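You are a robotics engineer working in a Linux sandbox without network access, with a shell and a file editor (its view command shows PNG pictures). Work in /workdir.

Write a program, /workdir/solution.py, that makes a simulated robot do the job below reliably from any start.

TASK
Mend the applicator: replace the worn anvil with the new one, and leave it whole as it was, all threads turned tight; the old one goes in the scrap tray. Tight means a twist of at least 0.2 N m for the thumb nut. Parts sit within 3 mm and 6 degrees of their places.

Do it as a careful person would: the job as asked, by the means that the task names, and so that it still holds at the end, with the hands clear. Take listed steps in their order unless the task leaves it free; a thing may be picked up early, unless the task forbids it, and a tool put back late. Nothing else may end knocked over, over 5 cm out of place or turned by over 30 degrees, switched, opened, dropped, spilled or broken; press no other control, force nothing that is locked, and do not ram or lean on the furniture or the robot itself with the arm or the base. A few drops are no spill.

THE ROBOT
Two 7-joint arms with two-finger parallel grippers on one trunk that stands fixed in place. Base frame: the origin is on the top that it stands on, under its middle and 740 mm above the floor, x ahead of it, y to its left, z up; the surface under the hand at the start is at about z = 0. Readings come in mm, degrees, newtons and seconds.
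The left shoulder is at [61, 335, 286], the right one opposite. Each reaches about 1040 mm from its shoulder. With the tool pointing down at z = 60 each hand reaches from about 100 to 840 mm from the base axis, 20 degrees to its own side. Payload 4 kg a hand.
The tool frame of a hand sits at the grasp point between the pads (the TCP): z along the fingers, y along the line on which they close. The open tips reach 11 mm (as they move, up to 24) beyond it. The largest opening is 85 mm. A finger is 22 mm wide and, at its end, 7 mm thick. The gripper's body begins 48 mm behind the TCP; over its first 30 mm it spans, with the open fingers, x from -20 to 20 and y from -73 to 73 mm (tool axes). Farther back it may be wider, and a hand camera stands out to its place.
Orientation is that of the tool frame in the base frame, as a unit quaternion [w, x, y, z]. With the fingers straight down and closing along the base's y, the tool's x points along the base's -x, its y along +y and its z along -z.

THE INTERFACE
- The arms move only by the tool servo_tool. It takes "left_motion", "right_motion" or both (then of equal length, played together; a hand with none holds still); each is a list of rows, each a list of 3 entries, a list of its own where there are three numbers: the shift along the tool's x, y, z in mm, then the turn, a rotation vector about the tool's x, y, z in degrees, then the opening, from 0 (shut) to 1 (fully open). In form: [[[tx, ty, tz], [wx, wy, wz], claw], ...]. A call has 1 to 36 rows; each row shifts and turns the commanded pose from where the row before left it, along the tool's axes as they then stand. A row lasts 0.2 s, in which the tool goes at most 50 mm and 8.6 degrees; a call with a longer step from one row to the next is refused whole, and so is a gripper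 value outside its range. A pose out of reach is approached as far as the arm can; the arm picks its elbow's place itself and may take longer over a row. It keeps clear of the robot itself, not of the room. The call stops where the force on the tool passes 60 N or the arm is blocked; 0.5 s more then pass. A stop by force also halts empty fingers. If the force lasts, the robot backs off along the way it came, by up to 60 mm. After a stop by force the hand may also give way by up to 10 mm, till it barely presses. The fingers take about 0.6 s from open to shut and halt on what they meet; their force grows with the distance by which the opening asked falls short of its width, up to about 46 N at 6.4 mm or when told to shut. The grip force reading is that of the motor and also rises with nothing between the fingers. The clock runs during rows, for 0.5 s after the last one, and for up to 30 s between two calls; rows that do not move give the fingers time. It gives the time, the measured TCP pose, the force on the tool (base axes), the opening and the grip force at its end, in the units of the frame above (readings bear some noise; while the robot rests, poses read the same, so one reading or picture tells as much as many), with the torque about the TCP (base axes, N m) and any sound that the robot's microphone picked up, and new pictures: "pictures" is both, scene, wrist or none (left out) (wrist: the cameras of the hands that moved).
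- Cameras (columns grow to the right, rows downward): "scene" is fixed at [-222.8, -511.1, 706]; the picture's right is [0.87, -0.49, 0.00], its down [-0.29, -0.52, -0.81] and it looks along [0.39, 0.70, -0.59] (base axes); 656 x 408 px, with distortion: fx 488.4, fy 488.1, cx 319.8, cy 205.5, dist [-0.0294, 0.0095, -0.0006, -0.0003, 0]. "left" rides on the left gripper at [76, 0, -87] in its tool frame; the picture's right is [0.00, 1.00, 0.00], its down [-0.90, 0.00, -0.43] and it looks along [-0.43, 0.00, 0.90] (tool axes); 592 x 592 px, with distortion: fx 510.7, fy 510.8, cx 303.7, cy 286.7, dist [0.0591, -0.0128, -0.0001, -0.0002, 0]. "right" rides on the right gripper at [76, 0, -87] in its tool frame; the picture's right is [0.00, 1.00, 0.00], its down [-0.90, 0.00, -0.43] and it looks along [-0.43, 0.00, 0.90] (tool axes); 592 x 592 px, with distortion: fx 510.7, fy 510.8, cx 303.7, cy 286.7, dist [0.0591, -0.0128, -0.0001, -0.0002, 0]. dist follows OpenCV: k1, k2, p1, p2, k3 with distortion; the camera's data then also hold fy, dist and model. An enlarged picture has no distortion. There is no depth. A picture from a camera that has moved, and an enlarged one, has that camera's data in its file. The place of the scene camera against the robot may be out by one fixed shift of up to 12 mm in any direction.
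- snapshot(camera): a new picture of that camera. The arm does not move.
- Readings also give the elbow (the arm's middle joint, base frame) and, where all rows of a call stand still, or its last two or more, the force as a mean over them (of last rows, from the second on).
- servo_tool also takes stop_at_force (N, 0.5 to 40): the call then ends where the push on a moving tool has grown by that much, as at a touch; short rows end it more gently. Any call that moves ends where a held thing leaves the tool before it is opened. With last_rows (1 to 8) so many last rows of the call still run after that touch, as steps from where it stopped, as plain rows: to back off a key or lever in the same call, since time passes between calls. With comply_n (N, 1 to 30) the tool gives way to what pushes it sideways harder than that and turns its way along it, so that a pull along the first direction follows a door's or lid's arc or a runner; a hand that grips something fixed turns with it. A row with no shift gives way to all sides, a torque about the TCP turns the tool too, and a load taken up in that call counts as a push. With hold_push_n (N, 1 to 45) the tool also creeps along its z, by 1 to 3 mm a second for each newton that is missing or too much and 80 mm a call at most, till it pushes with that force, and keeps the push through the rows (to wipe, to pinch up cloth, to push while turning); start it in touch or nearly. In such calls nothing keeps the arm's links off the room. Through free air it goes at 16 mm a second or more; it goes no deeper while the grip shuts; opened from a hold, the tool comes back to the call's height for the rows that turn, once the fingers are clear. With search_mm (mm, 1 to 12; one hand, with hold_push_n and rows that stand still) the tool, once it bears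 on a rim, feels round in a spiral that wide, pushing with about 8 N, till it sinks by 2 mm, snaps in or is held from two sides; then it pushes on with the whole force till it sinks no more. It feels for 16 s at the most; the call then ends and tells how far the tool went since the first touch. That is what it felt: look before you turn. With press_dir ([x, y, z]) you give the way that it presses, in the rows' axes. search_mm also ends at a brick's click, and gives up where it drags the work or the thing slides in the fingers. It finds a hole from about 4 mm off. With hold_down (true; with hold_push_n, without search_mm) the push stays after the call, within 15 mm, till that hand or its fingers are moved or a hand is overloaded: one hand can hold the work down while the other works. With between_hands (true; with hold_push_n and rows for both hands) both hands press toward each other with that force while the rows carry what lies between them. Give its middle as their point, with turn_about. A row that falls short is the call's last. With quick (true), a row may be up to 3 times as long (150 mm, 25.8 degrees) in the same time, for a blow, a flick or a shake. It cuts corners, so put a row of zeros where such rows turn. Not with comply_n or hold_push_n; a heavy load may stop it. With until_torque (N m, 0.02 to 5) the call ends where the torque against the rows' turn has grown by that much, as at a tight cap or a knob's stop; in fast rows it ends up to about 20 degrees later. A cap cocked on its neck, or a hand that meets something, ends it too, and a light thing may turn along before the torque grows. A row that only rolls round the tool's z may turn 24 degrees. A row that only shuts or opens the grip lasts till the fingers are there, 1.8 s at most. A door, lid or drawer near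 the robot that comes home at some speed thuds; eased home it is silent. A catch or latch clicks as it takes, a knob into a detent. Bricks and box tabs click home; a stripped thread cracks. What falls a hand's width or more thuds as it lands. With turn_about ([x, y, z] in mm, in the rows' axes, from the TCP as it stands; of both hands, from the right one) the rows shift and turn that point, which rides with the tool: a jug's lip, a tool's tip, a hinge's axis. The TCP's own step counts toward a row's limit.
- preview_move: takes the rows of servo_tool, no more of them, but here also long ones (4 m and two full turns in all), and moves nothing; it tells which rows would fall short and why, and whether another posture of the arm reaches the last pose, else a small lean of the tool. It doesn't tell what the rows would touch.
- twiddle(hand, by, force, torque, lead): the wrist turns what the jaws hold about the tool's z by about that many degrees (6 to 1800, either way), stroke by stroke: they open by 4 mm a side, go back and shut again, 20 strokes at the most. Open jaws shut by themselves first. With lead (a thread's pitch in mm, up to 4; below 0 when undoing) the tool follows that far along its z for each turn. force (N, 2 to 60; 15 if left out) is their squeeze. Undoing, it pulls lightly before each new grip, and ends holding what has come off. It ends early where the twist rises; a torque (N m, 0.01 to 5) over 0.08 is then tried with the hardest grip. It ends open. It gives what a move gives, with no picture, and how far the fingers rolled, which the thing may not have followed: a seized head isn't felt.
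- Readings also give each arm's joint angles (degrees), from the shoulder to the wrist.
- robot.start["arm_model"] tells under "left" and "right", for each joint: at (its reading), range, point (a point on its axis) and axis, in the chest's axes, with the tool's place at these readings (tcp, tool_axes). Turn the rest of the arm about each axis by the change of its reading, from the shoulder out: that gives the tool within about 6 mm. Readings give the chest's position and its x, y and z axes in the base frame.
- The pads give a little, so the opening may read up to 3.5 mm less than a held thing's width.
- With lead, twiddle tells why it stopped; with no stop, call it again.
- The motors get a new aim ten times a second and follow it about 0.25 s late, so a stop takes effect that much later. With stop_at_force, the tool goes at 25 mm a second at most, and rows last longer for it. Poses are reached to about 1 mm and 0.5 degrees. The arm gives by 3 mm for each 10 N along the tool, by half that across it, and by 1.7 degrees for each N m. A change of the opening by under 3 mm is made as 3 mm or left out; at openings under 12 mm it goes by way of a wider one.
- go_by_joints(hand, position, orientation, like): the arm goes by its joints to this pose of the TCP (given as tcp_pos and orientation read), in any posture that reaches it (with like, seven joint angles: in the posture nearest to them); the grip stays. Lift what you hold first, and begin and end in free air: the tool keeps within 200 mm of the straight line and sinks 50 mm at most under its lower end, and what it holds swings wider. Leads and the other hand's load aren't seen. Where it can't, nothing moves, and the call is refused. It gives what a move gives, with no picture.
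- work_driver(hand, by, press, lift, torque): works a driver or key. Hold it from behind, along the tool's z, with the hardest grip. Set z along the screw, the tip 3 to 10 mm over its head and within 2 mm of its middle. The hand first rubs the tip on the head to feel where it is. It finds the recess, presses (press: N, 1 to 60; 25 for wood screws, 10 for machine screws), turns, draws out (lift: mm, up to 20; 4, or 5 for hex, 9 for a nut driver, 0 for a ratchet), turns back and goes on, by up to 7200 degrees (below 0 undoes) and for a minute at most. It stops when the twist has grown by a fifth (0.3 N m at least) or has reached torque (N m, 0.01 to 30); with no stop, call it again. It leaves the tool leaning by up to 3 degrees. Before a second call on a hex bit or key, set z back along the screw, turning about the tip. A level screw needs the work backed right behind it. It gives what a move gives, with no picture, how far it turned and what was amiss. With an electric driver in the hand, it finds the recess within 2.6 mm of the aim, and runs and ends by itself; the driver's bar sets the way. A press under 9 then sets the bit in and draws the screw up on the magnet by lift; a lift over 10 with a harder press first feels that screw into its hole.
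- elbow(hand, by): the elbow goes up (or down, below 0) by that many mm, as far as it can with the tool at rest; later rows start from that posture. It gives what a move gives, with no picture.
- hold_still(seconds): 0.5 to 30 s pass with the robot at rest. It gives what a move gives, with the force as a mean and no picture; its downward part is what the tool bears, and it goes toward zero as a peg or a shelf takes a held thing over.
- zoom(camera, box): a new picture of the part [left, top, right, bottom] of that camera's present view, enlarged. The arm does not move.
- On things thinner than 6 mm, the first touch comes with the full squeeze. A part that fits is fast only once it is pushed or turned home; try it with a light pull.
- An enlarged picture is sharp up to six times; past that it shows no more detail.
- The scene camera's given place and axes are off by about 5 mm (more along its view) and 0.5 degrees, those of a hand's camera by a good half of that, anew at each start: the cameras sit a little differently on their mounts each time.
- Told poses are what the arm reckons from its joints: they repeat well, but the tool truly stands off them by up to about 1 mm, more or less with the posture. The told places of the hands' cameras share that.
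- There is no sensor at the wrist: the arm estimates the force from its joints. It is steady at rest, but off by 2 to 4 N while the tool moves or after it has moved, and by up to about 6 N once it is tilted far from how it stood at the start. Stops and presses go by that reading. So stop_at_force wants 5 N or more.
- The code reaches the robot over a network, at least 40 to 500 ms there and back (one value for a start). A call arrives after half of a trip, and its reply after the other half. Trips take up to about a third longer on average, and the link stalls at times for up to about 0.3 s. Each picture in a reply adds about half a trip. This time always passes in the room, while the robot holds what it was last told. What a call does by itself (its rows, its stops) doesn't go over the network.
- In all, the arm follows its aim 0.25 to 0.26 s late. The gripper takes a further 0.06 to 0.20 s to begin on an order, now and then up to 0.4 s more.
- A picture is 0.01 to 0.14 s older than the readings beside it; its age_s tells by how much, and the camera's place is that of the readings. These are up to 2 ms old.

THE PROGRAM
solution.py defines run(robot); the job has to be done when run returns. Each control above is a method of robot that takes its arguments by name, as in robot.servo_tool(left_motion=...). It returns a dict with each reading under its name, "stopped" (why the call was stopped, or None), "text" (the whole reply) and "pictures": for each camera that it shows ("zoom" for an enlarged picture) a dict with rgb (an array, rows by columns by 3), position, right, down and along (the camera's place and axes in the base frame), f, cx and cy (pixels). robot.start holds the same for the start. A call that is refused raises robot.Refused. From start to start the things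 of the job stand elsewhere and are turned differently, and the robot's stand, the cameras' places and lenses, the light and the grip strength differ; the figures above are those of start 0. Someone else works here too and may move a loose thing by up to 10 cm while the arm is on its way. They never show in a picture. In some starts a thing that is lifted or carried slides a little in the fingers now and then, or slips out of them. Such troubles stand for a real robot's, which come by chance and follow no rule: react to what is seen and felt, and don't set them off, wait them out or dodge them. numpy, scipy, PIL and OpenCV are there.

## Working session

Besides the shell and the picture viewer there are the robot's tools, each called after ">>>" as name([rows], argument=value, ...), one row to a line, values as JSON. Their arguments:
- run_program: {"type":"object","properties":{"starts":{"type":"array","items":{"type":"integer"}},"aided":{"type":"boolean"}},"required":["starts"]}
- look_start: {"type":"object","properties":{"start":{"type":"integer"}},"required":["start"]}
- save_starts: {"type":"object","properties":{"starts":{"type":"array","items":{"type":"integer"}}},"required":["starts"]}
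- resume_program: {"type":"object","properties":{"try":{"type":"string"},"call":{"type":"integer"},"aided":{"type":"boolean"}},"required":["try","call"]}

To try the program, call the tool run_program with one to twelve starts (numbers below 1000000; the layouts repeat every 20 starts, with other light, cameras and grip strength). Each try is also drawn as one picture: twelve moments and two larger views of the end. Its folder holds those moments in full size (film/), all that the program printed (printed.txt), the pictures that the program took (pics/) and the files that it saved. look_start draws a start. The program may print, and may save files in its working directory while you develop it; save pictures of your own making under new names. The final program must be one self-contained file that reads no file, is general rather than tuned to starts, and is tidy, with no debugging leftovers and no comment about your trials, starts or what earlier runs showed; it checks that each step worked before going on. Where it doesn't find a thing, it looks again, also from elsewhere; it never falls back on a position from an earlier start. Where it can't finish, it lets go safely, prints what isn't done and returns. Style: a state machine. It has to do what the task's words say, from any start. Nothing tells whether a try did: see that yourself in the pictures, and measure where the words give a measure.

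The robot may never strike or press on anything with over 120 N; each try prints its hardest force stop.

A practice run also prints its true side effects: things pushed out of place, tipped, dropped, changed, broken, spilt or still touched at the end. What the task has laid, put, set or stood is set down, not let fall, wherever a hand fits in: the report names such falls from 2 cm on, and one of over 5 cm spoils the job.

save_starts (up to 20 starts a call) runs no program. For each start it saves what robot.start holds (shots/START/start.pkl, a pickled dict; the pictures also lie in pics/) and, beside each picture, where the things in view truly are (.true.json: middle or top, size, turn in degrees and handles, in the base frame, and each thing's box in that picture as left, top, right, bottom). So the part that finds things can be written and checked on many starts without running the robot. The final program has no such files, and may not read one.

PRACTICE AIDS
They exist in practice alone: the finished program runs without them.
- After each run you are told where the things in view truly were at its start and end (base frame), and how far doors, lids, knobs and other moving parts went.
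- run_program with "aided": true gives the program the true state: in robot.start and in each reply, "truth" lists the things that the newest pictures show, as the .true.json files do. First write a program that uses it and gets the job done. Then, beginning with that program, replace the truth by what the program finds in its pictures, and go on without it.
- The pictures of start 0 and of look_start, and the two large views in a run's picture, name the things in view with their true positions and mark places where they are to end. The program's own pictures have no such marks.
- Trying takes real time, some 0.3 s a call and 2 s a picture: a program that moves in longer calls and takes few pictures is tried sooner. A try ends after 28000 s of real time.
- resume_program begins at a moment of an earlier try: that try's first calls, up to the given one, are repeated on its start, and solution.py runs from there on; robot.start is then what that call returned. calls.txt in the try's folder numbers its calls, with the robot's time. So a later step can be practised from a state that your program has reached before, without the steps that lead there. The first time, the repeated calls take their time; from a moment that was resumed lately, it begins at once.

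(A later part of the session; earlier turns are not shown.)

>>> run_program(starts=[5000,5001,5002,5008,5010,5011,5012,5015,5017,5018,5006,5019])

```text
start 5000: the program ran to its end; ended at 1025 s after 589 calls; force stops 0; side effects: none; picture: runs/041_start5000/film.png
truly, at the start (base frame, mm): new anvil middle [56.0, 75.0, 22.0], turned -68.0 degrees; anvil keeper middle [168.0, 200.0, 45.0], turned -90.0 degrees; terminal guide middle [168.0, 200.0, 54.0], turned -90.0 degrees; applicator ram middle [197.0, 200.0, 92.0], turned -90.0 degrees; thumb nut middle [168.0, 254.0, 68.0], turned -90.0 degrees; thumb nut middle [168.0, 146.0, 68.0], turned -90.0 degrees; worn anvil middle [168.0, 200.0, 50.0], turned -90.0 degrees; scrap tray top [170.0, -120.0, 6.0], turned -90.0 degrees; leaflet middle [485.0, 89.0, 133.0], turned -81.0 degrees; applicator frame middle [190.0, 200.0, 53.0], turned -90.0 degrees; scrap tray middle [170.0, -120.0, 20.0], turned -90.0 degrees
truly, at the end (base frame, mm): new anvil middle [168.0, 199.0, 50.0], turned 90.0 degrees; anvil keeper middle [168.0, 199.0, 45.0], turned -90.0 degrees; terminal guide middle [167.0, 200.0, 54.0], turned -90.0 degrees; applicator ram middle [197.0, 200.0, 92.0], turned -90.0 degrees; thumb nut middle [168.0, 254.0, 68.0], turned -43.0 degrees; thumb nut middle [168.0, 146.0, 68.0], turned -98.0 degrees; worn anvil middle [170.0, -120.0, 28.0], turned 90.0 degrees; scrap tray top [170.0, -120.0, 6.0], turned -90.0 degrees; applicator frame middle [190.0, 200.0, 53.0], turned -90.0 degrees; scrap tray middle [170.0, -120.0, 20.0], turned -90.0 degrees; leaflet middle [485.0, 89.0, 133.0], turned -81.0 degrees
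Done: the new anvil is in, both nuts are tight and the worn anvil is in the scrap tray.

start 5001: the program ran to its end; ended at 1049 s after 590 calls; force stops 0; side effects: none; picture: runs/041_start5001/film.png
truly, at the start (base frame, mm): new anvil middle [193.0, 40.0, 22.0], turned -22.0 degrees; anvil keeper middle [168.0, 200.0, 45.0], turned -90.0 degrees; terminal guide middle [168.0, 200.0, 54.0], turned -90.0 degrees; applicator ram middle [197.0, 200.0, 92.0], turned -90.0 degrees; thumb nut middle [168.0, 146.0, 68.0], turned -90.0 degrees; worn anvil middle [168.0, 200.0, 50.0], turned -90.0 degrees; scrap tray top [170.0, -120.0, 6.0], turned -90.0 degrees; leaflet middle [449.0, 239.0, 133.0], turned -103.0 degrees
truly, at the end (base frame, mm): new anvil middle [168.0, 200.0, 50.0], turned 90.0 degrees; anvil keeper middle [168.0, 200.0, 45.0], turned -90.0 degrees; terminal guide middle [167.0, 200.0, 54.0], turned -90.0 degrees; applicator ram middle [197.0, 200.0, 92.0], turned -90.0 degrees; thumb nut middle [168.0, 254.0, 68.0], turned -44.0 degrees; thumb nut middle [168.0, 146.0, 68.0], turned -95.0 degrees; worn anvil middle [171.0, -119.0, 28.0], turned 90.0 degrees; scrap tray top [170.0, -120.0, 6.0], turned -90.0 degrees; applicator frame middle [190.0, 200.0, 53.0], turned -90.0 degrees; scrap tray middle [170.0, -120.0, 20.0], turned -90.0 degrees; leaflet middle [449.0, 239.0, 133.0], turned -103.0 degrees
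Done: the new anvil is in, both nuts are tight and the worn anvil is in the scrap tray.

start 5002: the program ran to its end; ended at 1270 s after 687 calls; force stops 0; side effects: none; picture: runs/041_start5002/film.png
truly, at the start (base frame, mm): new anvil middle [45.0, 119.0, 22.0], turned 90.0 degrees; anvil keeper middle [168.0, 200.0, 45.0], turned -90.0 degrees; terminal guide middle [168.0, 200.0, 54.0], turned -90.0 degrees; applicator ram middle [197.0, 200.0, 92.0], turned -90.0 degrees; thumb nut middle [168.0, 254.0, 68.0], turned -90.0 degrees; thumb nut middle [168.0, 146.0, 68.0], turned -90.0 degrees; worn anvil middle [168.0, 200.0, 50.0], turned -90.0 degrees; scrap tray top [170.0, -120.0, 6.0], turned -90.0 degrees; leaflet middle [457.0, 202.0, 133.0], turned -81.0 degrees; applicator frame middle [190.0, 200.0, 53.0], turned -90.0 degrees; scrap tray middle [170.0, -120.0, 20.0], turned -90.0 degrees
truly, at the end (base frame, mm): new anvil middle [168.0, 200.0, 50.0], turned 90.0 degrees; anvil keeper middle [168.0, 199.0, 45.0], turned -90.0 degrees; terminal guide middle [168.0, 200.0, 54.0], turned -90.0 degrees; applicator ram middle [197.0, 200.0, 92.0], turned -90.0 degrees; thumb nut middle [168.0, 254.0, 68.0], turned -43.0 degrees; thumb nut middle [168.0, 146.0, 68.0], turned -93.0 degrees; worn anvil middle [170.0, -120.0, 28.0], turned 90.0 degrees; scrap tray top [170.0, -120.0, 6.0], turned -90.0 degrees; applicator frame middle [190.0, 200.0, 53.0], turned -90.0 degrees; scrap tray middle [170.0, -120.0, 20.0], turned -90.0 degrees; leaflet middle [457.0, 202.0, 133.0], turned -81.0 degrees
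insert: the keeper has turned in the fingers
Done: the new anvil is in, both nuts are tight and the worn anvil is in the scrap tray.

start 5008: the program ran to its end; ended at 1071 s after 605 calls; force stops 0; side effects: none; picture: runs/041_start5008/film.png
truly, at the start (base frame, mm): new anvil middle [88.0, 181.0, 22.0], turned -76.0 degrees; anvil keeper middle [168.0, 200.0, 45.0], turned -90.0 degrees; terminal guide middle [168.0, 200.0, 54.0], turned -90.0 degrees; applicator ram middle [197.0, 200.0, 92.0], turned -90.0 degrees; thumb nut middle [168.0, 254.0, 68.0], turned -90.0 degrees; thumb nut middle [168.0, 146.0, 68.0], turned -90.0 degrees; worn anvil middle [168.0, 200.0, 50.0], turned -90.0 degrees; scrap tray top [170.0, -120.0, 6.0], turned -90.0 degrees; leaflet middle [413.0, 109.0, 133.0], turned -94.0 degrees; applicator frame middle [190.0, 200.0, 53.0], turned -90.0 degrees; scrap tray middle [170.0, -120.0, 20.0], turned -90.0 degrees
truly, at the end (base frame, mm): new anvil middle [168.0, 200.0, 50.0], turned -90.0 degrees; anvil keeper middle [168.0, 201.0, 45.0], turned -90.0 degrees; terminal guide middle [168.0, 201.0, 54.0], turned -90.0 degrees; applicator ram middle [197.0, 200.0, 92.0], turned -90.0 degrees; thumb nut middle [168.0, 254.0, 68.0], turned -42.0 degrees; thumb nut middle [168.0, 146.0, 68.0], turned -94.0 degrees; worn anvil middle [171.0, -120.0, 28.0], turned 90.0 degrees; scrap tray top [170.0, -120.0, 6.0], turned -90.0 degrees; leaflet middle [413.0, 109.0, 133.0], turned -94.0 degrees; applicator frame middle [190.0, 200.0, 53.0], turned -90.0 degrees; scrap tray middle [170.0, -120.0, 20.0], turned -90.0 degrees
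Done: the new anvil is in, both nuts are tight and the worn anvil is in the scrap tray.

start 5010: the program ran to its end; ended at 1090 s after 593 calls; force stops 0; side effects: none; picture: runs/041_start5010/film.png
truly, at the start (base frame, mm): new anvil middle [10.0, 93.0, 22.0], turned -41.0 degrees; anvil keeper middle [118.0, 150.0, 45.0], turned -90.0 degrees; terminal guide middle [118.0, 150.0, 54.0], turned -90.0 degrees; applicator ram middle [147.0, 150.0, 92.0], turned -90.0 degrees; thumb nut middle [118.0, 204.0, 68.0], turned -90.0 degrees; thumb nut middle [118.0, 96.0, 68.0], turned -90.0 degrees; worn anvil middle [118.0, 150.0, 50.0], turned -90.0 degrees; scrap tray top [120.0, -170.0, 6.0], turned -90.0 degrees; leaflet middle [341.0, 279.0, 133.0], turned -93.0 degrees; applicator frame middle [140.0, 150.0, 53.0], turned -90.0 degrees
truly, at the end (base frame, mm): new anvil middle [118.0, 150.0, 50.0], turned 90.0 degrees; anvil keeper middle [119.0, 150.0, 45.0], turned -90.0 degrees; terminal guide middle [118.0, 151.0, 54.0], turned -90.0 degrees; applicator ram middle [147.0, 151.0, 92.0], turned -90.0 degrees; thumb nut middle [118.0, 204.0, 68.0], turned -101.0 degrees; thumb nut middle [118.0, 96.0, 68.0], turned -88.0 degrees; worn anvil middle [120.0, -140.0, 28.0], turned 150.0 degrees; scrap tray top [120.0, -170.0, 6.0], turned -90.0 degrees; applicator frame middle [140.0, 150.0, 53.0], turned -90.0 degrees; leaflet middle [341.0, 279.0, 133.0], turned -93.0 degrees; scrap tray middle [120.0, -170.0, 20.0], turned -90.0 degrees
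Done: the new anvil is in, both nuts are tight and the worn anvil is in the scrap tray.

start 5011: the program ran to its end; ended at 1107 s after 549 calls; force stops 0; side effects: none; picture: runs/041_start5011/film.png
truly, at the start (base frame, mm): new anvil middle [73.0, 79.0, 22.0], turned -69.0 degrees; anvil keeper middle [168.0, 150.0, 45.0], turned -90.0 degrees; terminal guide middle [168.0, 150.0, 54.0], turned -90.0 degrees; applicator ram middle [197.0, 150.0, 92.0], turned -90.0 degrees; thumb nut middle [168.0, 204.0, 68.0], turned -90.0 degrees; thumb nut middle [168.0, 96.0, 68.0], turned -90.0 degrees; worn anvil middle [168.0, 150.0, 50.0], turned -90.0 degrees; scrap tray top [170.0, -170.0, 6.0], turned -90.0 degrees; leaflet middle [393.0, 187.0, 133.0], turned -93.0 degrees; applicator frame middle [190.0, 150.0, 53.0], turned -90.0 degrees; scrap tray middle [170.0, -170.0, 20.0], turned -90.0 degrees
truly, at the end (base frame, mm): new anvil middle [168.0, 150.0, 50.0], turned 90.0 degrees; anvil keeper middle [168.0, 149.0, 45.0], turned -90.0 degrees; terminal guide middle [168.0, 150.0, 54.0], turned -90.0 degrees; applicator ram middle [197.0, 150.0, 92.0], turned -90.0 degrees; thumb nut middle [168.0, 204.0, 68.0], turned -99.0 degrees; thumb nut middle [168.0, 96.0, 68.0], turned -96.0 degrees; worn anvil middle [172.0, -168.0, 28.0], turned 149.0 degrees; scrap tray top [170.0, -170.0, 6.0], turned -90.0 degrees; applicator frame middle [190.0, 150.0, 53.0], turned -90.0 degrees; leaflet middle [393.0, 187.0, 133.0], turned -93.0 degrees; scrap tray middle [170.0, -170.0, 20.0], turned -90.0 degrees
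Done: the new anvil is in, both nuts are tight and the worn anvil is in the scrap tray.

start 5012: the program ran to its end; ended at 1028 s after 592 calls; force stops 0; side effects: none; picture: runs/041_start5012/film.png
truly, at the start (base frame, mm): new anvil middle [234.0, 23.0, 22.0], turned -69.0 degrees; anvil keeper middle [168.0, 200.0, 45.0], turned -90.0 degrees; terminal guide middle [168.0, 200.0, 54.0], turned -90.0 degrees; applicator ram middle [197.0, 200.0, 92.0], turned -90.0 degrees; thumb nut middle [168.0, 254.0, 68.0], turned -90.0 degrees; thumb nut middle [168.0, 146.0, 68.0], turned -90.0 degrees; worn anvil middle [168.0, 200.0, 50.0], turned -90.0 degrees; scrap tray top [170.0, -120.0, 6.0], turned -90.0 degrees; leaflet middle [478.0, 141.0, 133.0], turned -78.0 degrees; applicator frame middle [190.0, 200.0, 53.0], turned -90.0 degrees; scrap tray middle [170.0, -120.0, 20.0], turned -90.0 degrees
truly, at the end (base frame, mm): new anvil middle [168.0, 200.0, 50.0], turned 90.0 degrees; anvil keeper middle [168.0, 200.0, 45.0], turned -90.0 degrees; terminal guide middle [168.0, 200.0, 54.0], turned -90.0 degrees; applicator ram middle [197.0, 200.0, 92.0], turned -90.0 degrees; thumb nut middle [168.0, 254.0, 68.0], turned -44.0 degrees; thumb nut middle [168.0, 146.0, 68.0], turned -94.0 degrees; worn anvil middle [170.0, -121.0, 28.0], turned 90.0 degrees; scrap tray top [170.0, -120.0, 6.0], turned -90.0 degrees; applicator frame middle [190.0, 200.0, 53.0], turned -90.0 degrees; scrap tray middle [170.0, -120.0, 20.0], turned -90.0 degrees; leaflet middle [478.0, 141.0, 133.0], turned -78.0 degrees
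Done: the new anvil is in, both nuts are tight and the worn anvil is in the scrap tray.

start 5015: the program ran to its end; ended at 966 s after 564 calls; force stops 0; side effects: none; picture: runs/041_start5015/film.png
truly, at the start (base frame, mm): new anvil middle [49.0, 161.0, 22.0], turned -81.0 degrees; anvil keeper middle [168.0, 150.0, 45.0], turned -90.0 degrees; terminal guide middle [168.0, 150.0, 54.0], turned -90.0 degrees; applicator ram middle [197.0, 150.0, 92.0], turned -90.0 degrees; thumb nut middle [168.0, 204.0, 68.0], turned -90.0 degrees; thumb nut middle [168.0, 96.0, 68.0], turned -90.0 degrees; worn anvil middle [168.0, 150.0, 50.0], turned -90.0 degrees; scrap tray top [170.0, -170.0, 6.0], turned -90.0 degrees; leaflet middle [427.0, 152.0, 133.0], turned -89.0 degrees; applicator frame middle [190.0, 150.0, 53.0], turned -90.0 degrees
truly, at the end (base frame, mm): new anvil middle [168.0, 150.0, 50.0], turned -90.0 degrees; anvil keeper middle [168.0, 149.0, 45.0], turned -90.0 degrees; terminal guide middle [168.0, 150.0, 54.0], turned -90.0 degrees; applicator ram middle [197.0, 150.0, 92.0], turned -90.0 degrees; thumb nut middle [168.0, 204.0, 68.0], turned -95.0 degrees; thumb nut middle [168.0, 96.0, 68.0], turned -92.0 degrees; worn anvil middle [186.0, -170.0, 28.0], turned 120.0 degrees; scrap tray top [170.0, -170.0, 6.0], turned -90.0 degrees; applicator frame middle [190.0, 150.0, 53.0], turned -90.0 degrees; leaflet middle [427.0, 152.0, 133.0], turned -89.0 degrees; scrap tray middle [170.0, -170.0, 20.0], turned -90.0 degrees
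Done: the new anvil is in, both nuts are tight and the worn anvil is in the scrap tray.

start 5017: the program ran to its end; ended at 1150 s after 640 calls; force stops 0; side effects: none; picture: runs/041_start5017/film.png
truly, at the start (base frame, mm): new anvil middle [98.0, 9.0, 22.0], turned 136.0 degrees; anvil keeper middle [118.0, 150.0, 45.0], turned -90.0 degrees; terminal guide middle [118.0, 150.0, 54.0], turned -90.0 degrees; applicator ram middle [147.0, 150.0, 92.0], turned -90.0 degrees; thumb nut middle [118.0, 204.0, 68.0], turned -90.0 degrees; thumb nut middle [118.0, 96.0, 68.0], turned -90.0 degrees; worn anvil middle [118.0, 150.0, 50.0], turned -90.0 degrees; scrap tray top [120.0, -170.0, 6.0], turned -90.0 degrees; leaflet middle [336.0, 191.0, 133.0], turned -85.0 degrees; applicator frame middle [140.0, 150.0, 53.0], turned -90.0 degrees; scrap tray middle [120.0, -170.0, 20.0], turned -90.0 degrees
truly, at the end (base frame, mm): new anvil middle [118.0, 150.0, 50.0], turned -90.0 degrees; anvil keeper middle [118.0, 150.0, 45.0], turned -90.0 degrees; terminal guide middle [118.0, 150.0, 54.0], turned -90.0 degrees; applicator ram middle [147.0, 150.0, 92.0], turned -90.0 degrees; thumb nut middle [118.0, 204.0, 68.0], turned -102.0 degrees; thumb nut middle [118.0, 96.0, 68.0], turned -93.0 degrees; worn anvil middle [120.0, -145.0, 28.0], turned 135.0 degrees; scrap tray top [120.0, -170.0, 6.0], turned -90.0 degrees; leaflet middle [336.0, 191.0, 133.0], turned -85.0 degrees; applicator frame middle [140.0, 150.0, 53.0], turned -90.0 degrees; scrap tray middle [120.0, -170.0, 20.0], turned -90.0 degrees
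Done: the new anvil is in, both nuts are tight and the worn anvil is in the scrap tray.

start 5018: the program ran to its end; ended at 1228 s after 597 calls; force stops 0; side effects: none; picture: runs/041_start5018/film.png
truly, at the start (base frame, mm): new anvil middle [90.0, 79.0, 22.0], turned -12.0 degrees; anvil keeper middle [168.0, 200.0, 45.0], turned -90.0 degrees; terminal guide middle [168.0, 200.0, 54.0], turned -90.0 degrees; applicator ram middle [197.0, 200.0, 92.0], turned -90.0 degrees; thumb nut middle [168.0, 254.0, 68.0], turned -90.0 degrees; thumb nut middle [168.0, 146.0, 68.0], turned -90.0 degrees; worn anvil middle [168.0, 200.0, 50.0], turned -90.0 degrees; scrap tray top [170.0, -120.0, 6.0], turned -90.0 degrees; leaflet middle [380.0, 329.0, 133.0], turned -85.0 degrees; applicator frame middle [190.0, 200.0, 53.0], turned -90.0 degrees; scrap tray middle [170.0, -120.0, 20.0], turned -90.0 degrees
truly, at the end (base frame, mm): new anvil middle [168.0, 200.0, 50.0], turned 90.0 degrees; anvil keeper middle [168.0, 200.0, 45.0], turned -90.0 degrees; terminal guide middle [168.0, 200.0, 54.0], turned -90.0 degrees; applicator ram middle [197.0, 200.0, 92.0], turned -90.0 degrees; thumb nut middle [168.0, 254.0, 68.0], turned -42.0 degrees; thumb nut middle [168.0, 146.0, 68.0], turned -89.0 degrees; worn anvil middle [171.0, -120.0, 28.0], turned 90.0 degrees; scrap tray top [170.0, -120.0, 6.0], turned -90.0 degrees; applicator frame middle [190.0, 200.0, 53.0], turned -90.0 degrees; scrap tray middle [170.0, -120.0, 20.0], turned -90.0 degrees; leaflet middle [380.0, 329.0, 133.0], turned -85.0 degrees
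Done: the new anvil is in, both nuts are tight and the worn anvil is in the scrap tray.

start 5006: the program ran to its end; ended at 1311 s after 626 calls; force stops 0; side effects: none; picture: runs/041_start5006/film.png
truly, at the start (base frame, mm): new anvil middle [107.0, 6.0, 22.0], turned 17.0 degrees; anvil keeper middle [118.0, 150.0, 45.0], turned -90.0 degrees; terminal guide middle [118.0, 150.0, 54.0], turned -90.0 degrees; applicator ram middle [147.0, 150.0, 92.0], turned -90.0 degrees; thumb nut middle [118.0, 204.0, 68.0], turned -90.0 degrees; thumb nut middle [118.0, 96.0, 68.0], turned -90.0 degrees; worn anvil middle [118.0, 150.0, 50.0], turned -90.0 degrees; scrap tray top [120.0, -170.0, 6.0], turned -90.0 degrees; leaflet middle [444.0, 212.0, 133.0], turned -99.0 degrees
truly, at the end (base frame, mm): new anvil middle [118.0, 150.0, 50.0], turned 90.0 degrees; anvil keeper middle [118.0, 150.0, 45.0], turned -90.0 degrees; terminal guide middle [118.0, 150.0, 54.0], turned -90.0 degrees; applicator ram middle [147.0, 150.0, 92.0], turned -90.0 degrees; thumb nut middle [118.0, 204.0, 68.0], turned -85.0 degrees; thumb nut middle [118.0, 96.0, 68.0], turned -90.0 degrees; worn anvil middle [120.0, -145.0, 28.0], turned 135.0 degrees; scrap tray top [120.0, -170.0, 6.0], turned -90.0 degrees; applicator frame middle [140.0, 150.0, 53.0], turned -90.0 degrees; leaflet middle [444.0, 212.0, 133.0], turned -99.0 degrees; scrap tray middle [120.0, -170.0, 20.0], turned -90.0 degrees
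carry: stopped in row 10 (right hand): the held thing left the tool; the commanded pose is now the measured one
Done: the new anvil is in, both nuts are tight and the worn anvil is in the scrap tray.

start 5019: the program ran to its end; ended at 1148 s after 608 calls; force stops 0; side effects: none; picture: runs/041_start5019/film.png
truly, at the start (base frame, mm): new anvil middle [52.0, 112.0, 22.0], turned -76.0 degrees; anvil keeper middle [168.0, 200.0, 45.0], turned -90.0 degrees; terminal guide middle [168.0, 200.0, 54.0], turned -90.0 degrees; applicator ram middle [197.0, 200.0, 92.0], turned -90.0 degrees; thumb nut middle [168.0, 254.0, 68.0], turned -90.0 degrees; thumb nut middle [168.0, 146.0, 68.0], turned -90.0 degrees; worn anvil middle [168.0, 200.0, 50.0], turned -90.0 degrees; scrap tray top [170.0, -120.0, 6.0], turned -90.0 degrees; leaflet middle [384.0, 86.0, 133.0], turned -94.0 degrees; applicator frame middle [190.0, 200.0, 53.0], turned -90.0 degrees; scrap tray middle [170.0, -120.0, 20.0], turned -90.0 degrees
truly, at the end (base frame, mm): new anvil middle [168.0, 200.0, 50.0], turned -90.0 degrees; anvil keeper middle [168.0, 200.0, 45.0], turned -90.0 degrees; terminal guide middle [168.0, 200.0, 54.0], turned -90.0 degrees; applicator ram middle [197.0, 200.0, 92.0], turned -90.0 degrees; thumb nut middle [168.0, 254.0, 68.0], turned -43.0 degrees; thumb nut middle [168.0, 146.0, 68.0], turned -91.0 degrees; worn anvil middle [171.0, -120.0, 28.0], turned 90.0 degrees; scrap tray top [170.0, -120.0, 6.0], turned -90.0 degrees; leaflet middle [384.0, 86.0, 133.0], turned -94.0 degrees; applicator frame middle [190.0, 200.0, 53.0], turned -90.0 degrees; scrap tray middle [170.0, -120.0, 20.0], turned -90.0 degrees
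Done: the new anvil is in, both nuts are tight and the worn anvil is in the scrap tray.
```

```bash
cd /workdir; md5sum solution.py runs/04[01]_*/solution.py | cut -c1-32 | sort | uniq -c; grep -n -E '^(import|from) |open\(|pickle|truth' solution.py; echo "slips:"; grep -c 'left the tool' runs/04[01]_*/printed.txt | grep -v ':0'; echo "other notes:"; grep -v -E 'left the tool|^Done' runs/04[01]_*/printed.txt; echo "early batches:"; ls runs | cut -c1-3 | uniq -c | tr '\n' ' '; echo; for d in runs/00[1-7]_*; do echo "$d $(wc -l < $d/solution.py) lines, $(wc -l < $d/calls.txt) calls, truth:$(grep -c truth $d/solution.py)"; done | head -12
python - <<'EOF'
import glob,cv2,numpy as np
ims=[]
for d in sorted(glob.glob('/workdir/runs/041_*')):
    im=cv2.imread(sorted(glob.glob(d+'/pics/*_zoom.png'))[-1])
    im=cv2.resize((255*(im/255)**.7).astype(np.uint8)[::-1,::-1],(300,300),interpolation=cv2.INTER_AREA).copy(); cv2.putText(im,d.split('start')[1],(3,14),0,.5,(255,255,255),1,cv2.LINE_AA); ims.append(im)
cv2.imwrite('/workdir/pics/m.png',np.vstack([np.hstack(ims[i:i+4]) for i in range(0,12,4)]))
EOF
```

```text
     25 ccbab959fc4b43acf64cfc4ba6683067
12:import dataclasses
13:import functools
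14:import itertools
16:import cv2
17:import numpy as np
18:from scipy.spatial.transform import Rotation
slips:
runs/040_start353/printed.txt:1
runs/040_start369/printed.txt:1
runs/040_start426/printed.txt:3
runs/040_start467/printed.txt:2
runs/040_start483/printed.txt:1
runs/040_start496/printed.txt:1
runs/041_start5006/printed.txt:1
other notes:
runs/040_start426/printed.txt:take: the fingers met something on their way to the guide
runs/040_start427/printed.txt:approach: the keeper is not where it was
runs/040_start483/printed.txt:insert: the ram has turned in the fingers
runs/041_start5002/printed.txt:insert: the keeper has turned in the fingers
early batches:
      1 002       1 003       1 004       1 005       2 006       1 007       1 008      12 009       8 010       1 011       7 012       2 013       4 014       8 015       8 016       1 017       1 018       1 019      12 020       1 021      12 022      12 023      12 024      12 025      12 026      10 027      10 028      12 029      12 040      12 041 
runs/002_start0 71 lines, 38 calls, truth:1
runs/003_start0 84 lines, 70 calls, truth:0
runs/004_start0 100 lines, 42 calls, truth:6
runs/005_start0 87 lines, 49 calls, truth:5
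runs/006_start0 154 lines, 207 calls, truth:15
runs/006_start7 154 lines, 216 calls, truth:15
runs/007_start0 157 lines, 82 calls, truth:14
```

View /workdir/pics/m.png

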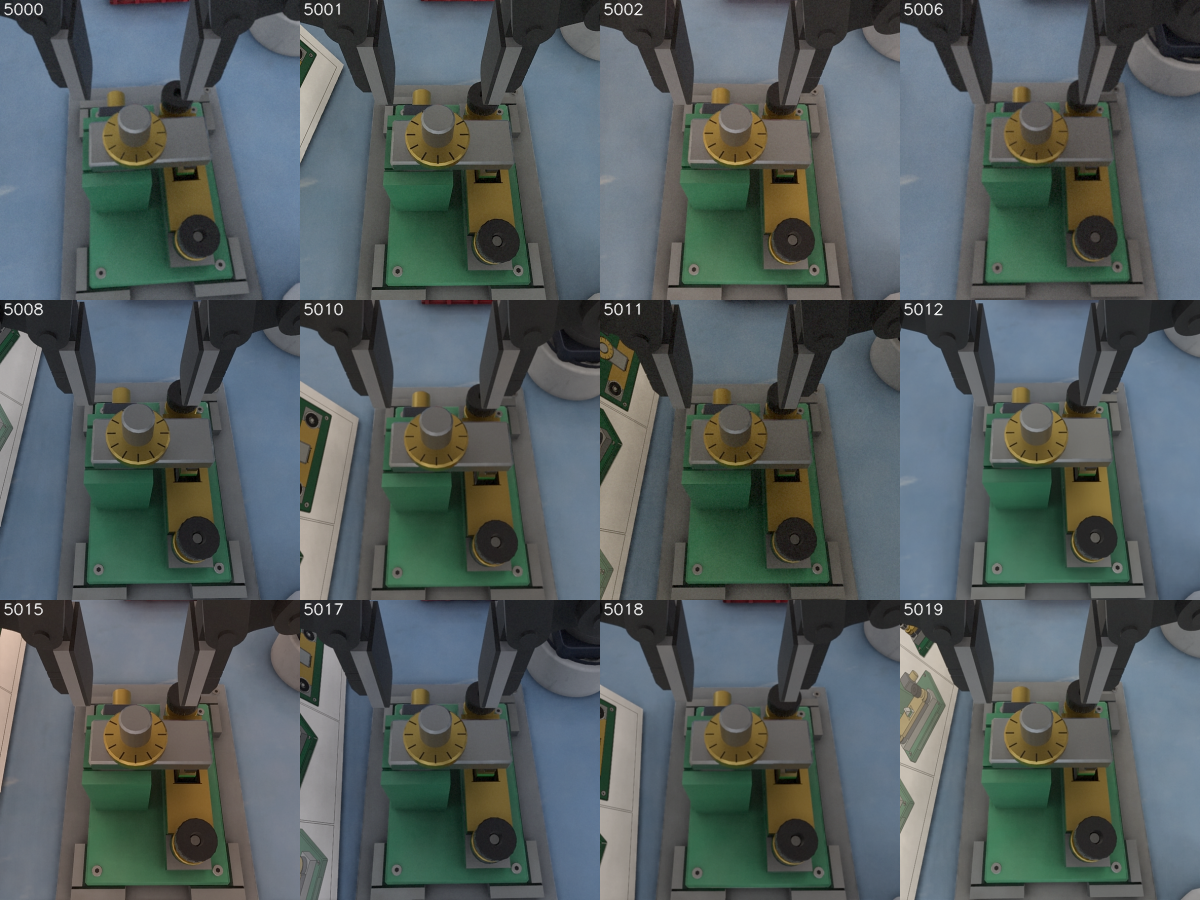

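```bash
cd /workdir && md5sum solution.py /tmp/solution_v25.py && wc -l solution.py && python -c "import ast;ast.parse(open('solution.py').read());print('parses')" && grep -nE "open\(|pickle|imread|imwrite|np\.load|np\.save|truth" solution.py | head; sed -n 1,30p solution.py
```

```text
ccbab959fc4b43acf64cfc4ba6683067  solution.py
ccbab959fc4b43acf64cfc4ba6683067  /tmp/solution_v25.py
2011 solution.py
parses
"""Replaces the worn anvil of a crimping applicator with the new one.

The right arm does the work, guided by its hand camera; the left one is stowed. Ram, thumb nuts,
guide and keeper come off and are parked on the bench, the worn anvil goes to the scrap tray, the
new one into the pocket, and the rest goes back in reverse order, with both nuts turned tight.

Things are found and measured by fitting models of their shapes and colours to the pictures. `Job`
is the state machine: every state checks its own result, and a failed check leads to `recover`,
which frees the hand and looks for the part anew. Units are mm, degrees, N and N m.
"""

import dataclasses
import functools
import itertools

import cv2
import numpy as np
from scipy.spatial.transform import Rotation


# ---------------------------------------------------------------- geometry

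UP = np.array([0.0, 0.0, 1.0])


def rotation(axis, degrees):
    axis = np.eye(3)["xyz".index(axis)] if isinstance(axis, str) else unit(axis)
    return Rotation.from_rotvec(np.radians(degrees) * axis).as_matrix()
```

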